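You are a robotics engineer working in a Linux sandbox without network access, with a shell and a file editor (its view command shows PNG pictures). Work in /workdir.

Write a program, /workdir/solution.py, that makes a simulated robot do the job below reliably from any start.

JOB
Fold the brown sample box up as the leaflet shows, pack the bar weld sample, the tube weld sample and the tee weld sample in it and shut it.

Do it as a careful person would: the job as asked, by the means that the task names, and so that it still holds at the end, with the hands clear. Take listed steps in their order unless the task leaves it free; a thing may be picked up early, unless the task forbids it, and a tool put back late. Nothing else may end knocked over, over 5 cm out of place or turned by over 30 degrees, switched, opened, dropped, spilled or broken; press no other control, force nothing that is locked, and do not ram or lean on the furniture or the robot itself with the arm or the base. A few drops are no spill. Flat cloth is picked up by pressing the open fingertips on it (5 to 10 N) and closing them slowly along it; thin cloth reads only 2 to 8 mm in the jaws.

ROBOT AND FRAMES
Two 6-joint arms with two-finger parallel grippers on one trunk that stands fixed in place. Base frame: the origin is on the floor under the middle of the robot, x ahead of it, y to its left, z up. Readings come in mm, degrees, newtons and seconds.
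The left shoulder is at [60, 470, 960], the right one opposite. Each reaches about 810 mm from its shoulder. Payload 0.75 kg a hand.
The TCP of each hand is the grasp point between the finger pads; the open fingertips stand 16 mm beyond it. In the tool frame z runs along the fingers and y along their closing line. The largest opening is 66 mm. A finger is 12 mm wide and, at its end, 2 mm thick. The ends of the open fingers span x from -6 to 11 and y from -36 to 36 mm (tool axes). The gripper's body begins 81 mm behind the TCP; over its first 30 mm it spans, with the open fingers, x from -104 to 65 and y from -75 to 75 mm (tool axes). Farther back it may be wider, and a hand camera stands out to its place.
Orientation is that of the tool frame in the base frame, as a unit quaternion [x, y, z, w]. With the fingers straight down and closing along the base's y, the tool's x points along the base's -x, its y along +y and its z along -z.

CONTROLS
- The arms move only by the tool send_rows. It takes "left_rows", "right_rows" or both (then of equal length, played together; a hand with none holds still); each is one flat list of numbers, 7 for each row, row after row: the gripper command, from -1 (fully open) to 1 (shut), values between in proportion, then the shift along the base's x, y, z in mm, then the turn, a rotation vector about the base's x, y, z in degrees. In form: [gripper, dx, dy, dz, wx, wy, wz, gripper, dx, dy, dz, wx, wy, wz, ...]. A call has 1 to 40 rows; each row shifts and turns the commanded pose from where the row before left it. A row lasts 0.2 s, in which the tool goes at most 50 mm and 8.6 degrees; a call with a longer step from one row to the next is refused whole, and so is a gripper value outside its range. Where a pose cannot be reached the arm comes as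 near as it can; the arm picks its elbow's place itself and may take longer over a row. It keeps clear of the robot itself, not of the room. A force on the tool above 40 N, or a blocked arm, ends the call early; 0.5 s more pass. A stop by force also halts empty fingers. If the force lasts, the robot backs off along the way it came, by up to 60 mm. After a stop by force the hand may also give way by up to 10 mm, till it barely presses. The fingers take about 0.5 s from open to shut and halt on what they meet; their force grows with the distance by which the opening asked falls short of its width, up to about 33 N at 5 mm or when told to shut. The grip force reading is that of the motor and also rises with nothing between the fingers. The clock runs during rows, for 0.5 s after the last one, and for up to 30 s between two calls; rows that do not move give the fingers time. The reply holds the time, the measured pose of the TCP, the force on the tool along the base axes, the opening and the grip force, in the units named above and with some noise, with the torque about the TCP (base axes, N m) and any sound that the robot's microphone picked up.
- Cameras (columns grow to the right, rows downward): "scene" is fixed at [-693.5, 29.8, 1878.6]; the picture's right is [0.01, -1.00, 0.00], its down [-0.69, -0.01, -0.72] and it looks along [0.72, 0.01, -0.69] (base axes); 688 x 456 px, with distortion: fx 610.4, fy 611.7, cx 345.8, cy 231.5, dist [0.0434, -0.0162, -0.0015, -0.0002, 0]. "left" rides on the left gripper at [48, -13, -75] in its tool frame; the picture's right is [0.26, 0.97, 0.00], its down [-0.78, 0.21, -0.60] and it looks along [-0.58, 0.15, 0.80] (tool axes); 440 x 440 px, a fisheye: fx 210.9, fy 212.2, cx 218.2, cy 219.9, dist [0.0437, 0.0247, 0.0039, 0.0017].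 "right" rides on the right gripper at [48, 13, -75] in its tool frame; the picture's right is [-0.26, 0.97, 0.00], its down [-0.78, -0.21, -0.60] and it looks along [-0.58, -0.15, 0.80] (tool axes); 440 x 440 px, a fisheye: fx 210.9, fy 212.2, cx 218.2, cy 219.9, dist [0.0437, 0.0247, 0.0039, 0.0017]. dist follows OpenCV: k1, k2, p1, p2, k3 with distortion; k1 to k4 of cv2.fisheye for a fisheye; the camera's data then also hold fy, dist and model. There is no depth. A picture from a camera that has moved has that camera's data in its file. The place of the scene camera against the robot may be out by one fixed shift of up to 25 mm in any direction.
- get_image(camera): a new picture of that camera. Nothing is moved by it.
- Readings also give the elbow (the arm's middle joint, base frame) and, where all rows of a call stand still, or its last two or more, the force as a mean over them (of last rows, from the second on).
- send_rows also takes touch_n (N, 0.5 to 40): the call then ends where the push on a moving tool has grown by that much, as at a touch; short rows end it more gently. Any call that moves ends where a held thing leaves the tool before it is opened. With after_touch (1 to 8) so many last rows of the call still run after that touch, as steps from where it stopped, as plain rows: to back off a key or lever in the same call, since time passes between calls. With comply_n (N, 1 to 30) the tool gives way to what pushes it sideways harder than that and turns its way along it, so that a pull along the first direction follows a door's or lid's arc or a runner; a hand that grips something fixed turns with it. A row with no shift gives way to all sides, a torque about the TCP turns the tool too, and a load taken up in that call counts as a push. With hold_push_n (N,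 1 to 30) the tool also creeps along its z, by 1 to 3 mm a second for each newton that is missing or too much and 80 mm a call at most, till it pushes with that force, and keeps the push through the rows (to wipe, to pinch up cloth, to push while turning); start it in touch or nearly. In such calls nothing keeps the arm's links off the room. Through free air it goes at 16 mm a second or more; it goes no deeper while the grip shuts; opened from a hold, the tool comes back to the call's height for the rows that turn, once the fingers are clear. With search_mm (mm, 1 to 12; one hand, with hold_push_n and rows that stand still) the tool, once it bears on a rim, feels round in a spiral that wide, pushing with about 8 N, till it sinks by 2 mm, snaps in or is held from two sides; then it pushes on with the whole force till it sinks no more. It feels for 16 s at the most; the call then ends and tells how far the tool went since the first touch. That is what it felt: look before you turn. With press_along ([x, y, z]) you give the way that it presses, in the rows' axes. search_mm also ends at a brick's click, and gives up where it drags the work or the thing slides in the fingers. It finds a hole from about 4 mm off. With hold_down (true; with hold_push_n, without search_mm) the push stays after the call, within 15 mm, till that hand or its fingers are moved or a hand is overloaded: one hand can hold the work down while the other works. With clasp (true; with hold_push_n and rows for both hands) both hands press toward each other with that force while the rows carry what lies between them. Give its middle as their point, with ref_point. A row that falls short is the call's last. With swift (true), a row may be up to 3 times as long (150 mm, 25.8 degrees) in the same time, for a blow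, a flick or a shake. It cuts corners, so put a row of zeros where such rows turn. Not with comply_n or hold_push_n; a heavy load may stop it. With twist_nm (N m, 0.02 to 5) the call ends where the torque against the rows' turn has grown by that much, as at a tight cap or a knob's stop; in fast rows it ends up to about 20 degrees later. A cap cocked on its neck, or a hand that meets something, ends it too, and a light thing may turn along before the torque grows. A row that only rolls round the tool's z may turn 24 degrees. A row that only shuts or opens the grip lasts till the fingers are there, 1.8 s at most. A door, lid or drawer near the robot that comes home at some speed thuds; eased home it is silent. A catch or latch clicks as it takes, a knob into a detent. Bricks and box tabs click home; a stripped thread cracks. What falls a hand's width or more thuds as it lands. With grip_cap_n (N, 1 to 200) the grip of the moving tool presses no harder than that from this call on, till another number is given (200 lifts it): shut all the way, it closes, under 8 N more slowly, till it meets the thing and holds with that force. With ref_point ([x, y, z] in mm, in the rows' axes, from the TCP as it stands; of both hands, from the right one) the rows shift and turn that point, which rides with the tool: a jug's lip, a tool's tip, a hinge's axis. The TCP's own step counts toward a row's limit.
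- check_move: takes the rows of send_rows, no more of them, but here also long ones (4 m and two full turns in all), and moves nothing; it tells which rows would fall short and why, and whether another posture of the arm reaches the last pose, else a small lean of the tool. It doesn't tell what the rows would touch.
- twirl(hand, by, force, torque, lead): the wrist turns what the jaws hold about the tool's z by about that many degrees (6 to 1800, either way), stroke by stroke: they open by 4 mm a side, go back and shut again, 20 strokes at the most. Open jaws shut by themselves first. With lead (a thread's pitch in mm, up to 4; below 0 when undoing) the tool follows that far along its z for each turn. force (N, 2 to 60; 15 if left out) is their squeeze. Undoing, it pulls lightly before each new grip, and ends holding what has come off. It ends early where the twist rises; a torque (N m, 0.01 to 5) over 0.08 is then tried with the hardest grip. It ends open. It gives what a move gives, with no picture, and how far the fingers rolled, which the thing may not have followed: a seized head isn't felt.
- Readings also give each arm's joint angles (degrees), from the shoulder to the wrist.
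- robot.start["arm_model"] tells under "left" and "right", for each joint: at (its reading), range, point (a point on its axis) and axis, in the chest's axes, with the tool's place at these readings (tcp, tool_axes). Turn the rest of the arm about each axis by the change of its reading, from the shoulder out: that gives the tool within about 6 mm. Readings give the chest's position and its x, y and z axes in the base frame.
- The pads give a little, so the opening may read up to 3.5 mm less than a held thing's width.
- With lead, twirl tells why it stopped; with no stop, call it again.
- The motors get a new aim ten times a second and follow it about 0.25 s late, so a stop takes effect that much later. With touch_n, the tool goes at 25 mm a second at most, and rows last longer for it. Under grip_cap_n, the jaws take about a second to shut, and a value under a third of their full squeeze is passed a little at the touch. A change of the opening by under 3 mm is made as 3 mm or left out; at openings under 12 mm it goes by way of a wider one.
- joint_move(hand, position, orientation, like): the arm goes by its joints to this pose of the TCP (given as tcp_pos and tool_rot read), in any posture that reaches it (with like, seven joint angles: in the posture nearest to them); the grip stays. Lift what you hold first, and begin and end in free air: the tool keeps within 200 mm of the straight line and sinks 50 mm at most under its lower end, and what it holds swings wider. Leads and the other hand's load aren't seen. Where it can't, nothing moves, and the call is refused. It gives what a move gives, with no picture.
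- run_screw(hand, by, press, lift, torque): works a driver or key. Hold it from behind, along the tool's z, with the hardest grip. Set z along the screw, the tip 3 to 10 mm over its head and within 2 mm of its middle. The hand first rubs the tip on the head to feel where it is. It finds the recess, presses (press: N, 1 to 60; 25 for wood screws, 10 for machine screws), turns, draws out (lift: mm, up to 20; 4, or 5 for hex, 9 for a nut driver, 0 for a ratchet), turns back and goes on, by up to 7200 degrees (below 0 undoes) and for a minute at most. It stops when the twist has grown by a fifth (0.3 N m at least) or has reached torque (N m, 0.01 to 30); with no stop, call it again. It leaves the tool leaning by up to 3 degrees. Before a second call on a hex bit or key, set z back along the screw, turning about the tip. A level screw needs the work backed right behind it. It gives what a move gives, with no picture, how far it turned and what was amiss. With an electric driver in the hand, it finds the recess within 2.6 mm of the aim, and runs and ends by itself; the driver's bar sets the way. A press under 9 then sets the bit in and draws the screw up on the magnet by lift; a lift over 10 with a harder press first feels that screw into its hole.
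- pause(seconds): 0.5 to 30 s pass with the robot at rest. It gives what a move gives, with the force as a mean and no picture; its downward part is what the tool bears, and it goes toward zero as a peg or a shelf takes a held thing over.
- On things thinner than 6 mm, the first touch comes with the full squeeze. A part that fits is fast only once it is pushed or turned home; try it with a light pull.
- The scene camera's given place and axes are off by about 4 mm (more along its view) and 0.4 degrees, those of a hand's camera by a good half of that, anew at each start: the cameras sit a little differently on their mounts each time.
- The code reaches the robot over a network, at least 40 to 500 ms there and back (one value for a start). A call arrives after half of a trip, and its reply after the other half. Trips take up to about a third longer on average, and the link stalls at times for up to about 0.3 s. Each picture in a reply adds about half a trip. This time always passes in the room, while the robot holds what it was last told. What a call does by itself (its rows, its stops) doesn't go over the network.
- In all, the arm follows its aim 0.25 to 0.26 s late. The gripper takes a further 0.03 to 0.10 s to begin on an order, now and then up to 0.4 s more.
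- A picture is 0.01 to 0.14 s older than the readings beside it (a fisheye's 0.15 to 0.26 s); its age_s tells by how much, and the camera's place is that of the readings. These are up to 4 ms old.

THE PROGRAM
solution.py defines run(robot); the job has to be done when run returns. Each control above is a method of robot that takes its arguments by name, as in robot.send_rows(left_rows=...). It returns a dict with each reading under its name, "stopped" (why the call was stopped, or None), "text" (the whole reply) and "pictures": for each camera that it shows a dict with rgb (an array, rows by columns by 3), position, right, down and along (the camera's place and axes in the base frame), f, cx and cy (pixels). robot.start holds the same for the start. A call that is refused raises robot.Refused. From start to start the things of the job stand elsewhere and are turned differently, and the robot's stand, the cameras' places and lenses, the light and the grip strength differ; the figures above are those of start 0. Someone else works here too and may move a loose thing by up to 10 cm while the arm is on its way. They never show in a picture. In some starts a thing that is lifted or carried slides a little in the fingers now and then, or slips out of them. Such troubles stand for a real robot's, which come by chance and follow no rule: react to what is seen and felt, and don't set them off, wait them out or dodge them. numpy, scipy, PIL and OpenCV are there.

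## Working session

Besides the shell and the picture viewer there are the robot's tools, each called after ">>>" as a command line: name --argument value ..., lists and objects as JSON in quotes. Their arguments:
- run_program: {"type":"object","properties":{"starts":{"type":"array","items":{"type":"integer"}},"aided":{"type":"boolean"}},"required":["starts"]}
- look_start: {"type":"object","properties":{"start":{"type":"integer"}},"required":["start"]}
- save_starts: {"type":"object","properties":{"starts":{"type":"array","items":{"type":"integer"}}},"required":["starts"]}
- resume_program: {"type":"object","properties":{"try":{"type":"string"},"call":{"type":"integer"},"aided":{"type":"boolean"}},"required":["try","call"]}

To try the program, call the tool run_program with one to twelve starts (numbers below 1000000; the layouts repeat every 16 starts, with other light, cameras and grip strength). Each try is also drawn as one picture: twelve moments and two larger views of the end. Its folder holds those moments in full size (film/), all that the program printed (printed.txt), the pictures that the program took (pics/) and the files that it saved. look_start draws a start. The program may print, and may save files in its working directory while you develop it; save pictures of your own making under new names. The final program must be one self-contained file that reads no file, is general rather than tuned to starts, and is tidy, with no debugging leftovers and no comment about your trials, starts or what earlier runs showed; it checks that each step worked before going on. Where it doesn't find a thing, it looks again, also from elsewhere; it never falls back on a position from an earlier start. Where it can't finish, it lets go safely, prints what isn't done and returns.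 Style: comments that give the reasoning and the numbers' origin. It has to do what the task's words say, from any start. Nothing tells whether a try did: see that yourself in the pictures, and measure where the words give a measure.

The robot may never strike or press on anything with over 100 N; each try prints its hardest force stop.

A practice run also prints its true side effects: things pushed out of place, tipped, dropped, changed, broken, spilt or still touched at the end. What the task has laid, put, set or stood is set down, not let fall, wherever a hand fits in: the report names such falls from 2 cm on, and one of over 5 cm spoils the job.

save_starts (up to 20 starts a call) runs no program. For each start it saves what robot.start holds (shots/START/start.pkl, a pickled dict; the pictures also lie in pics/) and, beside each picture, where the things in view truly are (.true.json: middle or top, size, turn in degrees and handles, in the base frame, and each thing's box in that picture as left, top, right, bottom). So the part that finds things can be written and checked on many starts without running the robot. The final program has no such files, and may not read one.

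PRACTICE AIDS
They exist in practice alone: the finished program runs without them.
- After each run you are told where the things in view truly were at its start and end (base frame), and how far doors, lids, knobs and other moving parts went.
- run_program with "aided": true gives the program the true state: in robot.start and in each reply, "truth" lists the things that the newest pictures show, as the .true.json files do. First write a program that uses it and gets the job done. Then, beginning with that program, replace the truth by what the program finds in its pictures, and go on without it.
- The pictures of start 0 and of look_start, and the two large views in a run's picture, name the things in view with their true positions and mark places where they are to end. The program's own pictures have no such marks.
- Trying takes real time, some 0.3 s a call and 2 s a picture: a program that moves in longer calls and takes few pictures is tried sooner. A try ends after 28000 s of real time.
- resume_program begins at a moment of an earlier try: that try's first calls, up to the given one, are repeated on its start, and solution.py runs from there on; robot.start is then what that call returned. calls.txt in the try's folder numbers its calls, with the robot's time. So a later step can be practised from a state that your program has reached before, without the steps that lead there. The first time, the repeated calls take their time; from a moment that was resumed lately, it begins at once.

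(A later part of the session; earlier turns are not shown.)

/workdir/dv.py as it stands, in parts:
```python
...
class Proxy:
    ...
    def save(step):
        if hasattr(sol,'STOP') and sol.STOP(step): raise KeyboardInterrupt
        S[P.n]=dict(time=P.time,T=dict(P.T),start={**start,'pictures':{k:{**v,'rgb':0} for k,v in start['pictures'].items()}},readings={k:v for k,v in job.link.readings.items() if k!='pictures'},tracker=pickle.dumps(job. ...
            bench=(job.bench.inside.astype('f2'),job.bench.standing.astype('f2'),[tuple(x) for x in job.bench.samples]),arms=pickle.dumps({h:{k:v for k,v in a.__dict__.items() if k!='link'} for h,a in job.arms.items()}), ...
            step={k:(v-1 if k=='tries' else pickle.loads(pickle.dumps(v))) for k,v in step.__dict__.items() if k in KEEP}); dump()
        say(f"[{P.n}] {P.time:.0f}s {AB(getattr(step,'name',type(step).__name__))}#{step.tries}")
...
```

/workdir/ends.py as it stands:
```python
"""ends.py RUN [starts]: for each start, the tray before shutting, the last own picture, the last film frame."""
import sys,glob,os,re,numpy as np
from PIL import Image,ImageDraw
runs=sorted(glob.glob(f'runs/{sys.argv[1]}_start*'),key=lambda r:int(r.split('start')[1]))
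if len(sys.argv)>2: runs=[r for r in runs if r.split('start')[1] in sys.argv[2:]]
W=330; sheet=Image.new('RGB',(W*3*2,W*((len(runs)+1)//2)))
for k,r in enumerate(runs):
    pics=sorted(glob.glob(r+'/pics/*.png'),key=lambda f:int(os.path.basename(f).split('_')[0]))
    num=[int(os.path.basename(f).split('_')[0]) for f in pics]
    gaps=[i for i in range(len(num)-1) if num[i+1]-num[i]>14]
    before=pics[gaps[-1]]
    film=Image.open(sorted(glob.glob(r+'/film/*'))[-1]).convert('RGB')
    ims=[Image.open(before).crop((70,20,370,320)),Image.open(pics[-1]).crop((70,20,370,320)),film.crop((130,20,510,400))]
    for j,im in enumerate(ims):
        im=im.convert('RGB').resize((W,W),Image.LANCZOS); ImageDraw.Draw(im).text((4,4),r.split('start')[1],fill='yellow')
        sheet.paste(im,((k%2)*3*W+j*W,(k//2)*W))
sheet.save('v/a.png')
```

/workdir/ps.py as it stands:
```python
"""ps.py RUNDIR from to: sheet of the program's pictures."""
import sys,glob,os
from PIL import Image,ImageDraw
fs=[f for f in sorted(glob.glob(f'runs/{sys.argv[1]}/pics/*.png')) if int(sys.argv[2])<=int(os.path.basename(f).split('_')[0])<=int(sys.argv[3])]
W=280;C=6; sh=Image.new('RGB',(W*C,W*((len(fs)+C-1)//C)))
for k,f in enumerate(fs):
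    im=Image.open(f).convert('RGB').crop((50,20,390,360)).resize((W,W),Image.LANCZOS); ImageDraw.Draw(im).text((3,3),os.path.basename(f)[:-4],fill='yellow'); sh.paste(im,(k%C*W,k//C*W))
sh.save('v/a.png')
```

```bash
cd /workdir; cp sol.py solution.py; cp sol.py old/sol_075.py
```

```text
(no output)
```

>>> run_program --starts '[96,98,99,101,102,104,105,106,108,109,110,111]' --aided false

```text
start 96: the program ran to its end; ended at 1298 s after 648 calls; force stops 1, the hardest at 41 N; side effects: none; picture: runs/075_start96/film.png
truly, at the start (base frame, mm): brown sample box middle [283.0, 299.0, 741.0], turned -118.0 degrees; bar weld sample middle [558.0, 14.0, 748.0], turned 141.0 degrees; brown sample box inside top [284.0, 298.0, 743.0], turned -118.0 degrees; tube weld sample middle [570.0, -139.0, 750.0], turned -153.0 degrees; tee weld sample middle [372.0, 20.0, 750.0], turned -37.0 degrees; brown sample box left back ear middle [430.0, 352.0, 741.0], turned to 0.0 degrees (shut 90.0, open 0.0); brown sample box back wall middle [376.0, 249.0, 741.0], turned to -0.0 degrees (shut 90.0, open 0.0); brown sample box left side middle [337.0, 401.0, 741.0], turned to 0.0 degrees (shut 90.0, open 0.0); brown sample box left lid wing middle [517.0, 294.0, 741.0], turned to 0.0 degrees (shut 90.0, open 0.0); leaflet middle [623.0, 422.0, 873.0], turned -36.0 degrees; brown sample box lid middle [465.0, 202.0, 741.0], turned to 0.0 degrees (shut 90.0, open 0.0); brown sample box right back ear middle [322.0, 148.0, 741.0], turned to 0.0 degrees (shut 90.0, open 0.0); brown sample box left front ear middle [242.0, 451.0, 741.0], turned to -0.0 degrees (shut 90.0, open 0.0); brown sample box right lid wing middle [418.0, 108.0, 741.0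], turned to 0.0 degrees (shut 90.0, open 0.0); brown sample box lid flap middle [550.0, 157.0, 741.0], turned to 0.0 degrees (shut 90.0, open 0.0); brown sample box right side middle [229.0, 197.0, 741.0], turned to 0.0 degrees (shut 90.0, open 0.0)
truly, at the end (base frame, mm): brown sample box inside top [350.0, 82.0, 743.0], turned -3.0 degrees; leaflet middle [623.0, 422.0, 873.0], turned -36.0 degrees
truly, parts that move: brown sample box left back ear turns from 90 (shut) to 0 (open) degrees: 0 at the start, -25.3 to 146.4 on the way, 89.4 at the end; brown sample box back wall turns from 90 (shut) to 0 (open) degrees: -0 at the start, -4.6 to 87.4 on the way, 87.4 at the end; brown sample box left side turns from 90 (shut) to 0 (open) degrees: 0 at the start, 0 to 147.1 on the way, 89.6 at the end; brown sample box left lid wing turns from 90 (shut) to 0 (open) degrees: 0 at the start, 0 to 157.6 on the way, 88.9 at the end; brown sample box lid turns from 90 (shut) to 0 (open) degrees: 0 at the start, -1.2 to 93.4 on the way, 93.4 at the end; brown sample box right back ear turns from 90 (shut) to 0 (open) degrees: 0 at the start, -21.7 to 144.5 on the way, 89.4 at the end; brown sample box left front ear turns from 90 (shut) to 0 (open) degrees: -0 at the start, -25 to 147.7 on the way, 89.6 at the end; brown sample box right lid wing turns from 90 (shut) to 0 (open) degrees: 0 at the start, 0 to 160 on the way, 90 at the end
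To fold up the left wing: stopped in row 2 (left hand): the force on the tool passed its limit at 41 N (the readings are from after the stop); the commanded pose is now the measured one; looking again.
To pack the three weld samples: the sample is not where it was seen; looking again.
To pack the three weld samples: the sample is not where it was seen; looking again.
The box is folded, packed and shut.

start 98: the program ran to its end; ended at 1345 s after 627 calls; force stops 1, the hardest at 40 N; side effects: none; picture: runs/075_start98/film.png
truly, at the start (base frame, mm): brown sample box middle [468.0, 6.0, 741.0], turned -8.0 degrees; bar weld sample middle [605.0, -251.0, 748.0], turned 0.0 degrees; brown sample box inside top [468.0, 8.0, 743.0], turned -8.0 degrees; tube weld sample middle [627.0, -157.0, 750.0], turned -109.0 degrees; tee weld sample middle [462.0, -240.0, 750.0], turned -28.0 degrees; brown sample box left side middle [353.0, 22.0, 741.0], turned to 0.0 degrees (shut 90.0, open 0.0); brown sample box left back ear middle [368.0, 126.0, 741.0], turned to 0.0 degrees (shut 90.0, open 0.0); brown sample box back wall middle [482.0, 111.0, 741.0], turned to -0.0 degrees (shut 90.0, open 0.0); brown sample box left front ear middle [339.0, -85.0, 741.0], turned to -0.0 degrees (shut 90.0, open 0.0); brown sample box left lid wing middle [391.0, 228.0, 741.0], turned to 0.0 degrees (shut 90.0, open 0.0); brown sample box inner wall middle [447.0, -152.0, 741.0], turned to 0.0 degrees (shut 90.0, open 0.0); brown sample box front wall middle [454.0, -98.0, 741.0], turned to -0.0 degrees (shut 90.0, open 0.0); brown sample box wall top middle [450.0, -126.0, 741.0], turned to -0.0 degrees (shut 90.0, open 0.0); brown sample box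 lid middle [495.0, 211.0, 741.0], turned to 0.0 degrees (shut 90.0, open 0.0); brown sample box right front ear middle [568.0, -115.0, 741.0], turned to -0.0 degrees (shut 90.0, open 0.0); brown sample box right side middle [583.0, -9.0, 741.0], turned to 0.0 degrees (shut 90.0, open 0.0)
truly, at the end (base frame, mm): brown sample box inside top [346.0, 78.0, 743.0], turned -9.0 degrees
truly, parts that move: brown sample box left side turns from 90 (shut) to 0 (open) degrees: 0 at the start, 0 to 145.8 on the way, 89.5 at the end; brown sample box left back ear turns from 90 (shut) to 0 (open) degrees: 0 at the start, -21.5 to 147.3 on the way, 89.4 at the end; brown sample box back wall turns from 90 (shut) to 0 (open) degrees: -0 at the start, -1.4 to 87.4 on the way, 87.4 at the end; brown sample box left front ear turns from 90 (shut) to 0 (open) degrees: -0 at the start, -21.1 to 147.7 on the way, 89.6 at the end; brown sample box left lid wing turns from 90 (shut) to 0 (open) degrees: 0 at the start, 0 to 156.2 on the way, 89.6 at the end; brown sample box inner wall turns from 90 (shut) to 0 (open) degrees: 0 at the start, 0 to 151.8 on the way, 89 at the end; brown sample box front wall turns from 90 (shut) to 0 (open) degrees: -0 at the start, -1.2 to 90.6 on the way, 89.4 at the end; brown sample box wall top turns from 90 (shut) to 0 (open) degrees: -0 at the start, -0.4 to 91.6 on the way, 90.2 at the end
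To roll the inner wall over and latch it: stopped in row 16 (left hand): the force on the tool passed its limit at 40 N (the readings are from after the stop); the commanded pose is now the measured one; looking again.
To pack the three weld samples: the sample is not where it was seen; looking again.
To pack the three weld samples: the sample is not where it was seen; looking again.
The box is folded, packed and shut.

start 99: the program ran to its end; ended at 1238 s after 577 calls; force stops 0; side effects: none; picture: runs/075_start99/film.png
truly, at the start (base frame, mm): brown sample box middle [321.0, 294.0, 741.0], turned 45.0 degrees; bar weld sample middle [582.0, 143.0, 748.0], turned 106.0 degrees; brown sample box inside top [320.0, 296.0, 743.0], turned 45.0 degrees; tube weld sample middle [545.0, 249.0, 750.0], turned 34.0 degrees; tee weld sample middle [452.0, -155.0, 750.0], turned -48.0 degrees; brown sample box left front ear middle [315.0, 137.0, 741.0], turned to -0.0 degrees (shut 90.0, open 0.0); brown sample box left side middle [239.0, 213.0, 741.0], turned to 0.0 degrees (shut 90.0, open 0.0); brown sample box inner wall middle [434.0, 181.0, 741.0], turned to 0.0 degrees (shut 90.0, open 0.0); brown sample box wall top middle [415.0, 200.0, 741.0], turned to -0.0 degrees (shut 90.0, open 0.0); brown sample box front wall middle [396.0, 219.0, 741.0], turned to -0.0 degrees (shut 90.0, open 0.0); brown sample box back wall middle [247.0, 369.0, 741.0], turned to -0.0 degrees (shut 90.0, open 0.0); brown sample box right back ear middle [329.0, 450.0, 741.0], turned to 0.0 degrees (shut 90.0, open 0.0); brown sample box right side middle [403.0, 376.0, 741.0], turned to 0.0 degrees (shut 90.0, open 0.0); brown sample box left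 back ear middle [165.0, 287.0, 741.0], turned to 0.0 degrees (shut 90.0, open 0.0); brown sample box lid middle [176.0, 440.0, 741.0], turned to 0.0 degrees (shut 90.0, open 0.0); brown sample box right lid wing middle [248.0, 517.0, 741.0], turned to 0.0 degrees (shut 90.0, open 0.0)
truly, at the end (base frame, mm): leaflet middle [606.0, 467.0, 873.0], turned -55.0 degrees
truly, parts that move: brown sample box left front ear turns from 90 (shut) to 0 (open) degrees: -0 at the start, -17.7 to 147.2 on the way, 89.6 at the end; brown sample box left side turns from 90 (shut) to 0 (open) degrees: 0 at the start, 0 to 144.3 on the way, 89.5 at the end; brown sample box inner wall turns from 90 (shut) to 0 (open) degrees: 0 at the start, 0 to 151.1 on the way, 88.9 at the end; brown sample box wall top turns from 90 (shut) to 0 (open) degrees: -0 at the start, -0.5 to 91.9 on the way, 90.2 at the end; brown sample box front wall turns from 90 (shut) to 0 (open) degrees: -0 at the start, -3 to 90.6 on the way, 89.4 at the end; brown sample box back wall turns from 90 (shut) to 0 (open) degrees: -0 at the start, -1.7 to 87.3 on the way, 87.3 at the end; brown sample box right back ear turns from 90 (shut) to 0 (open) degrees: 0 at the start, -21.8 to 147.1 on the way, 89.4 at the end; brown sample box right side turns from 90 (shut) to 0 (open) degrees: 0 at the start, 0 to 146 on the way, 89.5 at the end
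The box is folded, packed and shut.

start 101: the program ran to its end; ended at 1416 s after 581 calls; force stops 0; side effects: none; picture: runs/075_start101/film.png
truly, at the start (base frame, mm): brown sample box middle [324.0, 59.0, 741.0], turned -24.0 degrees; bar weld sample middle [313.0, -291.0, 748.0], turned -168.0 degrees; brown sample box inside top [325.0, 60.0, 743.0], turned -24.0 degrees; tube weld sample middle [298.0, -203.0, 750.0], turned 168.0 degrees; tee weld sample middle [554.0, -235.0, 750.0], turned 178.0 degrees; brown sample box back wall middle [367.0, 155.0, 741.0], turned to -0.0 degrees (shut 90.0, open 0.0); brown sample box right side middle [430.0, 12.0, 741.0], turned to 0.0 degrees (shut 90.0, open 0.0); brown sample box right back ear middle [472.0, 108.0, 741.0], turned to 0.0 degrees (shut 90.0, open 0.0); brown sample box left side middle [218.0, 106.0, 741.0], turned to 0.0 degrees (shut 90.0, open 0.0); brown sample box front wall middle [281.0, -38.0, 741.0], turned to -0.0 degrees (shut 90.0, open 0.0); brown sample box left back ear middle [261.0, 202.0, 741.0], turned to 0.0 degrees (shut 90.0, open 0.0); brown sample box wall top middle [270.0, -63.0, 741.0], turned to -0.0 degrees (shut 90.0, open 0.0); brown sample box right front ear middle [386.0, -87.0, 741.0], turned to -0.0 degrees (shut 90.0, open 0.0); brown sample box lid middle [408.0, 247.0, 741.0], turned to 0.0 degrees (shut 90.0, open 0.0); brown sample box inner wall middle [259.0, -88.0, 741.0], turned to 0.0 degrees (shut 90.0, open 0.0); brown sample box left front ear middle [175.0, 7.0, 741.0], turned to -0.0 degrees (shut 90.0, open 0.0)
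truly, at the end (base frame, mm): brown sample box middle [356.0, 84.0, 741.0], turned -11.0 degrees; brown sample box inside top [356.0, 85.0, 743.0], turned -11.0 degrees
truly, parts that move: brown sample box back wall turns from 90 (shut) to 0 (open) degrees: -0 at the start, -1.5 to 87.4 on the way, 87.4 at the end; brown sample box right side turns from 90 (shut) to 0 (open) degrees: 0 at the start, 0 to 146.4 on the way, 89.9 at the end; brown sample box right back ear turns from 90 (shut) to 0 (open) degrees: 0 at the start, -23.1 to 148.2 on the way, 89.4 at the end; brown sample box left side turns from 90 (shut) to 0 (open) degrees: 0 at the start, 0 to 147.6 on the way, 89.6 at the end; brown sample box front wall turns from 90 (shut) to 0 (open) degrees: -0 at the start, -1.5 to 90.7 on the way, 89.4 at the end; brown sample box left back ear turns from 90 (shut) to 0 (open) degrees: 0 at the start, -26.9 to 149 on the way, 89.4 at the end; brown sample box wall top turns from 90 (shut) to 0 (open) degrees: -0 at the start, -0.4 to 91.7 on the way, 89.8 at the end; brown sample box right front ear turns from 90 (shut) to 0 (open) degrees: -0 at the start, -22.8 to 145.4 on the way, 89.6 at the end
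The box is folded, packed and shut.

start 102: the program ran to its end; ended at 1110 s after 552 calls; force stops 0; side effects: none; picture: runs/075_start102/film.png
truly, at the start (base frame, mm): brown sample box middle [352.0, 190.0, 741.0], turned 49.0 degrees; bar weld sample middle [613.0, -78.0, 748.0], turned -22.0 degrees; brown sample box inside top [350.0, 191.0, 743.0], turned 49.0 degrees; tube weld sample middle [525.0, -29.0, 750.0], turned 65.0 degrees; tee weld sample middle [419.0, -110.0, 750.0], turned -42.0 degrees; brown sample box back wall middle [272.0, 260.0, 741.0], turned to -0.0 degrees (shut 90.0, open 0.0); brown sample box right side middle [428.0, 277.0, 741.0], turned to 0.0 degrees (shut 90.0, open 0.0); brown sample box right back ear middle [349.0, 346.0, 741.0], turned to 0.0 degrees (shut 90.0, open 0.0); brown sample box left front ear middle [356.0, 33.0, 741.0], turned to -0.0 degrees (shut 90.0, open 0.0); brown sample box front wall middle [431.0, 121.0, 741.0], turned to -0.0 degrees (shut 90.0, open 0.0); brown sample box left side middle [275.0, 103.0, 741.0], turned to 0.0 degrees (shut 90.0, open 0.0); brown sample box right front ear middle [509.0, 206.0, 741.0], turned to -0.0 degrees (shut 90.0, open 0.0); brown sample box left back ear middle [196.0, 173.0, 741.0], turned to 0.0 degrees (shut 90.0, open 0.0); brown sample box wall top middle [452.0, 102.0, 741.0], turned to -0.0 degrees (shut 90.0, open 0.0); brown sample box lid middle [197.0, 326.0, 741.0], turned to 0.0 degrees (shut 90.0, open 0.0); brown sample box right lid wing middle [264.0, 408.0, 741.0], turned to 0.0 degrees (shut 90.0, open 0.0)
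truly, at the end (base frame, mm): brown sample box middle [332.0, 73.0, 741.0], turned -8.0 degrees; bar weld sample middle [331.0, 79.0, 751.0], turned 81.0 degrees; brown sample box inside top [332.0, 75.0, 743.0], turned -8.0 degrees; tube weld sample middle [283.0, 75.0, 753.0], turned 81.0 degrees; tee weld sample middle [377.0, 67.0, 753.0], turned -99.0 degrees; brown sample box lid flap middle [347.0, 177.0, 934.0], turned to 77.6 degrees (shut 90.0, open 0.0); brown sample box lid middle [349.0, 192.0, 852.0], turned to 41.7 degrees (shut 90.0, open 0.0); brown sample box left lid wing middle [260.0, 186.0, 856.0], turned to 88.4 degrees (shut 90.0, open 0.0); brown sample box right lid wing middle [433.0, 161.0, 856.0], turned to 89.5 degrees (shut 90.0, open 0.0)
truly, parts that move: brown sample box back wall turns from 90 (shut) to 0 (open) degrees: -0 at the start, -2.7 to 83.7 on the way, 31.8 at the end; brown sample box right side turns from 90 (shut) to 0 (open) degrees: 0 at the start, 0 to 145.6 on the way, 89.5 at the end; brown sample box right back ear turns from 90 (shut) to 0 (open) degrees: 0 at the start, -21.2 to 147.3 on the way, 86.1 at the end; brown sample box left front ear turns from 90 (shut) to 0 (open) degrees: -0 at the start, -20.7 to 147.9 on the way, 89.6 at the end; brown sample box front wall turns from 90 (shut) to 0 (open) degrees: -0 at the start, -1.4 to 90.7 on the way, 89.4 at the end; brown sample box left side turns from 90 (shut) to 0 (open) degrees: 0 at the start, 0 to 145.5 on the way, 89.5 at the end; brown sample box right front ear turns from 90 (shut) to 0 (open) degrees: -0 at the start, -20.9 to 146.9 on the way, 89.6 at the end; brown sample box left back ear turns from 90 (shut) to 0 (open) degrees: 0 at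 the start, -21.1 to 147.3 on the way, 84.9 at the end
To pack the three weld samples: the sample is not where it was seen; looking again.
To pack the three weld samples: the sample is not where it was seen; looking again.
To shut the lid: the flap does not pass behind the front wall; looking again.
Stopped: the lid has sprung open, and its wings would now jam on the ears. Not done: shut the lid.

start 104: the program ran to its end; ended at 1327 s after 557 calls; force stops 0; side effects: none; picture: runs/075_start104/film.png
truly, at the start (base frame, mm): brown sample box middle [462.0, 73.0, 741.0], turned -11.0 degrees; bar weld sample middle [601.0, -328.0, 748.0], turned 69.0 degrees; brown sample box inside top [463.0, 75.0, 743.0], turned -11.0 degrees; tube weld sample middle [398.0, -207.0, 750.0], turned 180.0 degrees; tee weld sample middle [522.0, -233.0, 750.0], turned -79.0 degrees; brown sample box left side middle [349.0, 96.0, 741.0], turned to 0.0 degrees (shut 90.0, open 0.0); brown sample box left front ear middle [328.0, -9.0, 741.0], turned to -0.0 degrees (shut 90.0, open 0.0); brown sample box front wall middle [441.0, -30.0, 741.0], turned to -0.0 degrees (shut 90.0, open 0.0); brown sample box left back ear middle [370.0, 199.0, 741.0], turned to 0.0 degrees (shut 90.0, open 0.0); brown sample box wall top middle [436.0, -57.0, 741.0], turned to -0.0 degrees (shut 90.0, open 0.0); brown sample box inner wall middle [431.0, -83.0, 741.0], turned to 0.0 degrees (shut 90.0, open 0.0); brown sample box back wall middle [483.0, 177.0, 741.0], turned to -0.0 degrees (shut 90.0, open 0.0); brown sample box right side middle [576.0, 50.0, 741.0], turned to 0.0 degrees (shut 90.0, open 0.0); brown sample box right front ear middle [554.0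, -55.0, 741.0], turned to -0.0 degrees (shut 90.0, open 0.0); brown sample box left lid wing middle [401.0, 300.0, 741.0], turned to 0.0 degrees (shut 90.0, open 0.0); brown sample box lid middle [503.0, 276.0, 741.0], turned to 0.0 degrees (shut 90.0, open 0.0)
truly, at the end (base frame, mm): brown sample box middle [383.0, 83.0, 741.0], turned -23.0 degrees; brown sample box inside top [383.0, 84.0, 743.0], turned -23.0 degrees
truly, parts that move: brown sample box left side turns from 90 (shut) to 0 (open) degrees: 0 at the start, 0 to 145.6 on the way, 89.5 at the end; brown sample box left front ear turns from 90 (shut) to 0 (open) degrees: -0 at the start, -21.1 to 147.7 on the way, 89.6 at the end; brown sample box front wall turns from 90 (shut) to 0 (open) degrees: -0 at the start, -0.6 to 90.6 on the way, 89.4 at the end; brown sample box left back ear turns from 90 (shut) to 0 (open) degrees: 0 at the start, -21.5 to 148.2 on the way, 89.4 at the end; brown sample box wall top turns from 90 (shut) to 0 (open) degrees: -0 at the start, -0.9 to 91.6 on the way, 89.6 at the end; brown sample box inner wall turns from 90 (shut) to 0 (open) degrees: 0 at the start, 0 to 151.2 on the way, 89.5 at the end; brown sample box back wall turns from 90 (shut) to 0 (open) degrees: -0 at the start, -2.1 to 87.4 on the way, 87.4 at the end; brown sample box right side turns from 90 (shut) to 0 (open) degrees: 0 at the start, 0 to 145 on the way, 89.5 at the end
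The box is folded, packed and shut.

start 105: the program ran to its end; ended at 1227 s after 560 calls; force stops 0; side effects: none; picture: runs/075_start105/film.png
truly, at the start (base frame, mm): brown sample box middle [430.0, 42.0, 741.0], turned 2.0 degrees; bar weld sample middle [401.0, -226.0, 748.0], turned -79.0 degrees; brown sample box inside top [430.0, 43.0, 743.0], turned 2.0 degrees; tube weld sample middle [325.0, -355.0, 750.0], turned 122.0 degrees; tee weld sample middle [524.0, -385.0, 750.0], turned 137.0 degrees; brown sample box left side middle [314.0, 37.0, 741.0], turned to 0.0 degrees (shut 90.0, open 0.0); brown sample box left front ear middle [318.0, -70.0, 741.0], turned to -0.0 degrees (shut 90.0, open 0.0); brown sample box left back ear middle [311.0, 142.0, 741.0], turned to 0.0 degrees (shut 90.0, open 0.0); brown sample box front wall middle [434.0, -64.0, 741.0], turned to -0.0 degrees (shut 90.0, open 0.0); brown sample box wall top middle [435.0, -92.0, 741.0], turned to -0.0 degrees (shut 90.0, open 0.0); brown sample box inner wall middle [436.0, -118.0, 741.0], turned to 0.0 degrees (shut 90.0, open 0.0); brown sample box back wall middle [426.0, 147.0, 741.0], turned to -0.0 degrees (shut 90.0, open 0.0); brown sample box left lid wing middle [317.0, 247.0, 741.0], turned to 0.0 degrees (shut 90.0, open 0.0); brown sample box right side middle [545.0, 46.0, 741.0], turned to 0.0 degrees (shut 90.0, open 0.0); brown sample box right front ear middle [549.0, -62.0, 741.0], turned to -0.0 degrees (shut 90.0, open 0.0); brown sample box lid middle [422.0, 248.0, 741.0], turned to 0.0 degrees (shut 90.0, open 0.0)
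truly, at the end (base frame, mm): brown sample box inside top [366.0, 82.0, 743.0], turned -10.0 degrees
truly, parts that move: brown sample box left side turns from 90 (shut) to 0 (open) degrees: 0 at the start, 0 to 146.6 on the way, 90.3 at the end; brown sample box left front ear turns from 90 (shut) to 0 (open) degrees: -0 at the start, -23.8 to 147.8 on the way, 89.6 at the end; brown sample box left back ear turns from 90 (shut) to 0 (open) degrees: 0 at the start, -24.1 to 148.8 on the way, 89.4 at the end; brown sample box front wall turns from 90 (shut) to 0 (open) degrees: -0 at the start, -1.1 to 90.7 on the way, 89.4 at the end; brown sample box wall top turns from 90 (shut) to 0 (open) degrees: -0 at the start, -0.4 to 94.1 on the way, 91.6 at the end; brown sample box inner wall turns from 90 (shut) to 0 (open) degrees: 0 at the start, 0 to 145.7 on the way, 87.5 at the end; brown sample box back wall turns from 90 (shut) to 0 (open) degrees: -0 at the start, -2.2 to 87.5 on the way, 87.5 at the end; brown sample box left lid wing turns from 90 (shut) to 0 (open) degrees: 0 at the start, 0 to 162.3 on the way, 93.2 at the end
The box is folded, packed and shut.

start 106: the program ran to its end; ended at 1474 s after 666 calls; force stops 0; side effects: none; picture: runs/075_start106/film.png
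truly, at the start (base frame, mm): brown sample box middle [433.0, 253.0, 741.0], turned 26.0 degrees; bar weld sample middle [548.0, 21.0, 748.0], turned -129.0 degrees; brown sample box inside top [432.0, 254.0, 743.0], turned 26.0 degrees; tube weld sample middle [452.0, -31.0, 750.0], turned -51.0 degrees; tee weld sample middle [618.0, 71.0, 750.0], turned 143.0 degrees; brown sample box back wall middle [386.0, 348.0, 741.0], turned to -0.0 degrees (shut 90.0, open 0.0); brown sample box left back ear middle [283.0, 296.0, 741.0], turned to 0.0 degrees (shut 90.0, open 0.0); brown sample box left side middle [330.0, 201.0, 741.0], turned to -0.0 degrees (shut 90.0, open 0.0); brown sample box lid middle [342.0, 438.0, 741.0], turned to 0.0 degrees (shut 90.0, open 0.0); brown sample box left lid wing middle [246.0, 394.0, 741.0], turned to 0.0 degrees (shut 90.0, open 0.0); brown sample box right back ear middle [490.0, 398.0, 742.0], turned to 0.0 degrees (shut 90.0, open 0.0); brown sample box right side middle [537.0, 304.0, 741.0], turned to -0.0 degrees (shut 90.0, open 0.0); brown sample box right lid wing middle [435.0, 487.0, 741.0], turned to 0.0 degrees (shut 90.0, open 0.0); brown sample box front wall middle [480.0, 158.0, 741.0], turned to -0.0 degrees (shut 90.0, open 0.0); brown sample box left front ear middle [377.0, 105.0, 741.0], turned to -0.0 degrees (shut 90.0, open 0.0); brown sample box lid flap middle [299.0, 524.0, 741.0], turned to 0.0 degrees (shut 90.0, open 0.0)
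truly, at the end (base frame, mm): brown sample box middle [372.0, 123.0, 741.0], turned 5.0 degrees; bar weld sample middle [328.0, 116.0, 751.0], turned -86.0 degrees; brown sample box inside top [372.0, 125.0, 743.0], turned 5.0 degrees; tube weld sample middle [422.0, 131.0, 753.0], turned -85.0 degrees; tee weld sample middle [371.0, 122.0, 753.0], turned -86.0 degrees; brown sample box lid flap middle [365.0, 210.0, 934.0], turned to 77.4 degrees (shut 90.0, open 0.0); brown sample box lid middle [363.0, 233.0, 854.0], turned to 44.0 degrees (shut 90.0, open 0.0); brown sample box left lid wing middle [279.0, 207.0, 856.0], turned to 91.5 degrees (shut 90.0, open 0.0); brown sample box right lid wing middle [452.0, 222.0, 856.0], turned to 89.1 degrees (shut 90.0, open 0.0); brown sample box back wall middle [364.0, 221.0, 760.0], turned to 48.6 degrees (shut 90.0, open 0.0); brown sample box left back ear middle [301.0, 198.0, 766.0], turned to 86.6 degrees (shut 90.0, open 0.0)
truly, parts that move: brown sample box back wall turns from 90 (shut) to 0 (open) degrees: -0 at the start, -1.6 to 85.4 on the way, 48.6 at the end; brown sample box left back ear turns from 90 (shut) to 0 (open) degrees: 0 at the start, -20.7 to 147.7 on the way, 86.6 at the end; brown sample box left side turns from 90 (shut) to 0 (open) degrees: -0 at the start, -0 to 145.5 on the way, 89.7 at the end; brown sample box lid turns from 90 (shut) to 0 (open) degrees: 0 at the start, -1 to 81 on the way, 44 at the end; brown sample box left lid wing turns from 90 (shut) to 0 (open) degrees: 0 at the start, 0 to 160.8 on the way, 91.5 at the end; brown sample box right back ear turns from 90 (shut) to 0 (open) degrees: 0 at the start, -16.4 to 148.5 on the way, 86.6 at the end; brown sample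 box right side turns from 90 (shut) to 0 (open) degrees: -0 at the start, -0 to 143.5 on the way, 89.7 at the end; brown sample box right lid wing turns from 90 (shut) to 0 (open) degrees: 0 at the start, 0 to 157.1 on the way, 89.1 at the end
To fold up the left wing: the jaws did not get the left wing; looking again.
Stopped: the lid has sprung open, and its wings would now jam on the ears. Not done: shut the lid.

start 108: the program ran to its end; ended at 1228 s after 560 calls; force stops 0; side effects: none; picture: runs/075_start108/film.png
truly, at the start (base frame, mm): brown sample box middle [466.0, 16.0, 741.0], turned 3.0 degrees; bar weld sample middle [317.0, -193.0, 748.0], turned -50.0 degrees; brown sample box inside top [466.0, 18.0, 743.0], turned 3.0 degrees; tube weld sample middle [539.0, -382.0, 750.0], turned 159.0 degrees; tee weld sample middle [305.0, -298.0, 750.0], turned 79.0 degrees; brown sample box left back ear middle [345.0, 115.0, 741.0], turned to 0.0 degrees (shut 90.0, open 0.0); brown sample box left side middle [350.0, 10.0, 741.0], turned to 0.0 degrees (shut 90.0, open 0.0); brown sample box back wall middle [460.0, 122.0, 741.0], turned to -0.0 degrees (shut 90.0, open 0.0); brown sample box left lid wing middle [349.0, 220.0, 741.0], turned to 0.0 degrees (shut 90.0, open 0.0); brown sample box left front ear middle [356.0, -97.0, 741.0], turned to -0.0 degrees (shut 90.0, open 0.0); brown sample box lid middle [455.0, 222.0, 741.0], turned to 0.0 degrees (shut 90.0, open 0.0); brown sample box front wall middle [471.0, -89.0, 741.0], turned to -0.0 degrees (shut 90.0, open 0.0); brown sample box wall top middle [473.0, -117.0, 741.0], turned to -0.0 degrees (shut 90.0, open 0.0); brown sample box right back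 ear middle [575.0, 128.0, 741.0], turned to 0.0 degrees (shut 90.0, open 0.0); brown sample box right side middle [581.0, 22.0, 741.0], turned to 0.0 degrees (shut 90.0, open 0.0); brown sample box inner wall middle [474.0, -143.0, 741.0], turned to 0.0 degrees (shut 90.0, open 0.0)
truly, at the end (base frame, mm): brown sample box middle [357.0, 72.0, 741.0], turned -11.0 degrees; brown sample box inside top [357.0, 74.0, 743.0], turned -11.0 degrees
truly, parts that move: brown sample box left back ear turns from 90 (shut) to 0 (open) degrees: 0 at the start, -26.5 to 148 on the way, 89.4 at the end; brown sample box left side turns from 90 (shut) to 0 (open) degrees: 0 at the start, 0 to 147.4 on the way, 89.6 at the end; brown sample box back wall turns from 90 (shut) to 0 (open) degrees: -0 at the start, -1.6 to 87.3 on the way, 87.3 at the end; brown sample box left lid wing turns from 90 (shut) to 0 (open) degrees: 0 at the start, 0 to 155 on the way, 89.8 at the end; brown sample box left front ear turns from 90 (shut) to 0 (open) degrees: -0 at the start, -26.1 to 147.7 on the way, 89.6 at the end; brown sample box lid turns from 90 (shut) to 0 (open) degrees: 0 at the start, -0.8 to 92.5 on the way, 92.5 at the end; brown sample box front wall turns from 90 (shut) to 0 (open) degrees: -0 at the start, -1.3 to 90.6 on the way, 89.4 at the end; brown sample box wall top turns from 90 (shut) to 0 (open) degrees: -0 at the start, -0.5 to 91.7 on the way, 89.9 at the end
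The box is folded, packed and shut.

start 109: the program ran to its end; ended at 1149 s after 578 calls; force stops 0; side effects: none; picture: runs/075_start109/film.png
truly, at the start (base frame, mm): brown sample box middle [397.0, -6.0, 741.0], turned -5.0 degrees; bar weld sample middle [304.0, -328.0, 748.0], turned 88.0 degrees; brown sample box inside top [397.0, -5.0, 743.0], turned -5.0 degrees; tube weld sample middle [341.0, -233.0, 750.0], turned 131.0 degrees; tee weld sample middle [527.0, -316.0, 750.0], turned -174.0 degrees; brown sample box left side middle [282.0, 4.0, 741.0], turned to 0.0 degrees (shut 90.0, open 0.0); brown sample box left front ear middle [273.0, -104.0, 741.0], turned to -0.0 degrees (shut 90.0, open 0.0); brown sample box left back ear middle [291.0, 108.0, 741.0], turned to 0.0 degrees (shut 90.0, open 0.0); brown sample box front wall middle [388.0, -112.0, 741.0], turned to -0.0 degrees (shut 90.0, open 0.0); brown sample box back wall middle [406.0, 99.0, 741.0], turned to -0.0 degrees (shut 90.0, open 0.0); brown sample box wall top middle [386.0, -139.0, 741.0], turned to -0.0 degrees (shut 90.0, open 0.0); brown sample box inner wall middle [384.0, -166.0, 741.0], turned to 0.0 degrees (shut 90.0, open 0.0); brown sample box left lid wing middle [310.0, 211.0, 741.0], turned to 0.0 degrees (shut 90.0, open 0.0); brown sample box right side middle [512.0, -16.0, 741.0], turned to 0.0 degrees (shut 90.0, open 0.0); brown sample box right front ear middle [503.0, -123.0, 741.0], turned to -0.0 degrees (shut 90.0, open 0.0); brown sample box lid middle [414.0, 199.0, 741.0], turned to 0.0 degrees (shut 90.0, open 0.0)
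truly, at the end (base frame, mm): brown sample box inside top [375.0, 68.0, 743.0], turned -22.0 degrees
truly, parts that move: brown sample box left side turns from 90 (shut) to 0 (open) degrees: 0 at the start, 0 to 146.6 on the way, 89.6 at the end; brown sample box left front ear turns from 90 (shut) to 0 (open) degrees: -0 at the start, -23.8 to 147.3 on the way, 89.6 at the end; brown sample box left back ear turns from 90 (shut) to 0 (open) degrees: 0 at the start, -24.1 to 148.4 on the way, 89.4 at the end; brown sample box front wall turns from 90 (shut) to 0 (open) degrees: -0 at the start, -2.3 to 90.6 on the way, 89.4 at the end; brown sample box back wall turns from 90 (shut) to 0 (open) degrees: -0 at the start, -1.6 to 87.4 on the way, 87.4 at the end; brown sample box wall top turns from 90 (shut) to 0 (open) degrees: -0 at the start, -0.5 to 93.8 on the way, 91.7 at the end; brown sample box inner wall turns from 90 (shut) to 0 (open) degrees: 0 at the start, 0 to 132.7 on the way, 87.4 at the end; brown sample box left lid wing turns from 90 (shut) to 0 (open) degrees: 0 at the start, 0 to 158.4 on the way, 89.8 at the end
The box is folded, packed and shut.

start 110: the program ran to its end; ended at 1045 s after 542 calls; force stops 0; side effects: none; picture: runs/075_start110/film.png
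truly, at the start (base frame, mm): brown sample box middle [424.0, 208.0, 741.0], turned 27.0 degrees; bar weld sample middle [385.0, -89.0, 748.0], turned 5.0 degrees; brown sample box inside top [423.0, 209.0, 743.0], turned 27.0 degrees; tube weld sample middle [510.0, -32.0, 750.0], turned 75.0 degrees; tee weld sample middle [646.0, 136.0, 750.0], turned 55.0 degrees; brown sample box back wall middle [375.0, 302.0, 741.0], turned to -0.0 degrees (shut 90.0, open 0.0); brown sample box right back ear middle [478.0, 354.0, 741.0], turned to 0.0 degrees (shut 90.0, open 0.0); brown sample box right side middle [526.0, 261.0, 741.0], turned to 0.0 degrees (shut 90.0, open 0.0); brown sample box lid middle [329.0, 391.0, 741.0], turned to 0.0 degrees (shut 90.0, open 0.0); brown sample box left back ear middle [273.0, 248.0, 741.0], turned to 0.0 degrees (shut 90.0, open 0.0); brown sample box right lid wing middle [421.0, 442.0, 741.0], turned to 0.0 degrees (shut 90.0, open 0.0); brown sample box left side middle [321.0, 154.0, 741.0], turned to 0.0 degrees (shut 90.0, open 0.0); leaflet middle [675.0, 364.0, 873.0], turned -50.0 degrees; brown sample box front wall middle [472.0, 114.0, 741.0], turned to -0.0 degrees (shut 90.0, open 0.0); brown sample box right front ear middle [576.0, 165.0, 741.0], turned to -0.0 degrees (shut 90.0, open 0.0); brown sample box wall top middle [485.0, 89.0, 741.0], turned to -0.0 degrees (shut 90.0, open 0.0)
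truly, at the end (base frame, mm): brown sample box inside top [374.0, 109.0, 743.0], turned 6.0 degrees
truly, parts that move: brown sample box back wall turns from 90 (shut) to 0 (open) degrees: -0 at the start, -1.9 to 87.3 on the way, 87.3 at the end; brown sample box right back ear turns from 90 (shut) to 0 (open) degrees: 0 at the start, -21.3 to 147.5 on the way, 89.4 at the end; brown sample box right side turns from 90 (shut) to 0 (open) degrees: 0 at the start, 0 to 145.7 on the way, 89.6 at the end; brown sample box lid turns from 90 (shut) to 0 (open) degrees: 0 at the start, -0.9 to 92.5 on the way, 92.5 at the end; brown sample box left back ear turns from 90 (shut) to 0 (open) degrees: 0 at the start, -21.9 to 148.1 on the way, 89.4 at the end; brown sample box right lid wing turns from 90 (shut) to 0 (open) degrees: 0 at the start, 0 to 160.9 on the way, 89.8 at the end; brown sample box left side turns from 90 (shut) to 0 (open) degrees: 0 at the start, 0 to 145.8 on the way, 89.6 at the end; brown sample box front wall turns from 90 (shut) to 0 (open) degrees: -0 at the start, -1.6 to 90.6 on the way, 89.4 at the end
The box is folded, packed and shut.

start 111: the program ran to its end; ended at 1150 s after 541 calls; force stops 0; side effects: none; picture: runs/075_start111/film.png
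truly, at the start (base frame, mm): brown sample box middle [436.0, 19.0, 741.0], turned 22.0 degrees; bar weld sample middle [364.0, -335.0, 748.0], turned -7.0 degrees; brown sample box inside top [436.0, 21.0, 743.0], turned 22.0 degrees; tube weld sample middle [495.0, -231.0, 750.0], turned -89.0 degrees; tee weld sample middle [558.0, -277.0, 750.0], turned -66.0 degrees; brown sample box left side middle [329.0, -24.0, 741.0], turned to 0.0 degrees (shut 90.0, open 0.0); brown sample box left back ear middle [290.0, 74.0, 741.0], turned to 0.0 degrees (shut 90.0, open 0.0); brown sample box left front ear middle [369.0, -123.0, 741.0], turned to -0.0 degrees (shut 90.0, open 0.0); brown sample box back wall middle [397.0, 117.0, 741.0], turned to -0.0 degrees (shut 90.0, open 0.0); brown sample box left lid wing middle [261.0, 174.0, 741.0], turned to 0.0 degrees (shut 90.0, open 0.0); brown sample box inner wall middle [496.0, -129.0, 741.0], turned to 0.0 degrees (shut 90.0, open 0.0); brown sample box wall top middle [486.0, -104.0, 741.0], turned to -0.0 degrees (shut 90.0, open 0.0); brown sample box front wall middle [476.0, -79.0, 741.0], turned to -0.0 degrees (shut 90.0, open 0.0); brown sample box lid middle [360.0, 211.0, 741.0], turned to 0.0 degrees (shut 90.0, open 0.0); brown sample box right side middle [544.0, 62.0, 741.0], turned to 0.0 degrees (shut 90.0, open 0.0); brown sample box right back ear middle [505.0, 160.0, 741.0], turned to 0.0 degrees (shut 90.0, open 0.0)
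truly, at the end (base frame, mm): brown sample box middle [394.0, 84.0, 741.0], turned -16.0 degrees; brown sample box inside top [395.0, 85.0, 743.0], turned -16.0 degrees
truly, parts that move: brown sample box left side turns from 90 (shut) to 0 (open) degrees: 0 at the start, 0 to 146.6 on the way, 90.1 at the end; brown sample box left back ear turns from 90 (shut) to 0 (open) degrees: 0 at the start, -24.1 to 147.8 on the way, 89.4 at the end; brown sample box left front ear turns from 90 (shut) to 0 (open) degrees: -0 at the start, -23.8 to 147.9 on the way, 89.6 at the end; brown sample box back wall turns from 90 (shut) to 0 (open) degrees: -0 at the start, -3 to 87.4 on the way, 87.4 at the end; brown sample box left lid wing turns from 90 (shut) to 0 (open) degrees: 0 at the start, 0 to 161.9 on the way, 90.2 at the end; brown sample box inner wall turns from 90 (shut) to 0 (open) degrees: 0 at the start, 0 to 147.9 on the way, 86.5 at the end; brown sample box wall top turns from 90 (shut) to 0 (open) degrees: -0 at the start, -0.5 to 95 on the way, 92.6 at the end; brown sample box front wall turns from 90 (shut) to 0 (open) degrees: -0 at the start, -1.3 to 90.7 on the way, 89.4 at the end
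The box is folded, packed and shut.
```

```bash
cd /workdir; for s in 102 106; do tail -32 runs/075_start$s/calls.txt | awk '{printf "%s:%s%s ",$1,$2,substr($4,1,1)}'; echo; ls runs/075_start$s/film | tail -3 | tr '\n' ' '; ls runs/075_start$s/pics | grep png | tail -6 | tr '\n' ' '; echo; done
python - <<'EOF'
import glob
from PIL import Image
sh=Image.new('RGB',(440*4,880))
for r,s in enumerate((102,106)):
    fs=sorted(glob.glob(f'/workdir/runs/075_start{s}/pics/*.png'))[-3:]
    for k,f in enumerate(fs): sh.paste(Image.open(f),(440*k,440*r))
    sh.paste(Image.open(sorted(glob.glob(f'/workdir/runs/075_start{s}/film/*'))[-1]).crop((100,0,540,400)),(1320,440*r))
sh.save('/workdir/v/a.png')
EOF
```

```text
521:1026.7s 522:1026.8g 523:1033.8s 524:1035.0s 525:1036.0s 526:1037.1s 527:1038.5s 528:1040.1s 529:1041.5s 530:1047.7s 531:1051.9s 532:1053.2s 533:1054.0s 534:1056.8s 535:1060.0s 536:1063.7s 537:1066.5s 538:1069.7s 539:1073.5s 540:1076.3s 541:1077.5s 542:1078.7s 543:1079.9s 544:1081.2s 545:1082.0j 546:1088.5s 547:1088.6g 548:1094.4s 549:1095.7s 550:1101.8s 551:1102.6j 552:1109.8s 
09_808s.png 10_952s.png 11_1110s.png 552_right.png 555_left.png 558_left.png 568_left.png 576_left.png 602_left.png 
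635:1366.9s 636:1369.9s 637:1372.5s 638:1375.0s 639:1378.2s 640:1380.2s 641:1381.2j 642:1388.0s 643:1396.7p 644:1397.7j 645:1400.3s 646:1400.6g 647:1409.8s 648:1410.2g 649:1419.3s 650:1420.3s 651:1420.6g 652:1424.0s 653:1424.2g 654:1433.4s 655:1435.2s 656:1435.4g 657:1444.7s 658:1446.4s 659:1446.7g 660:1454.0s 661:1454.3g 662:1459.9s 663:1460.2g 664:1468.2s 665:1468.4g 666:1473.8s 
09_1059s.png 10_1242s.png 11_1474s.png 714_left.png 717_left.png 720_left.png 723_left.png 725_left.png 727_left.png 
```

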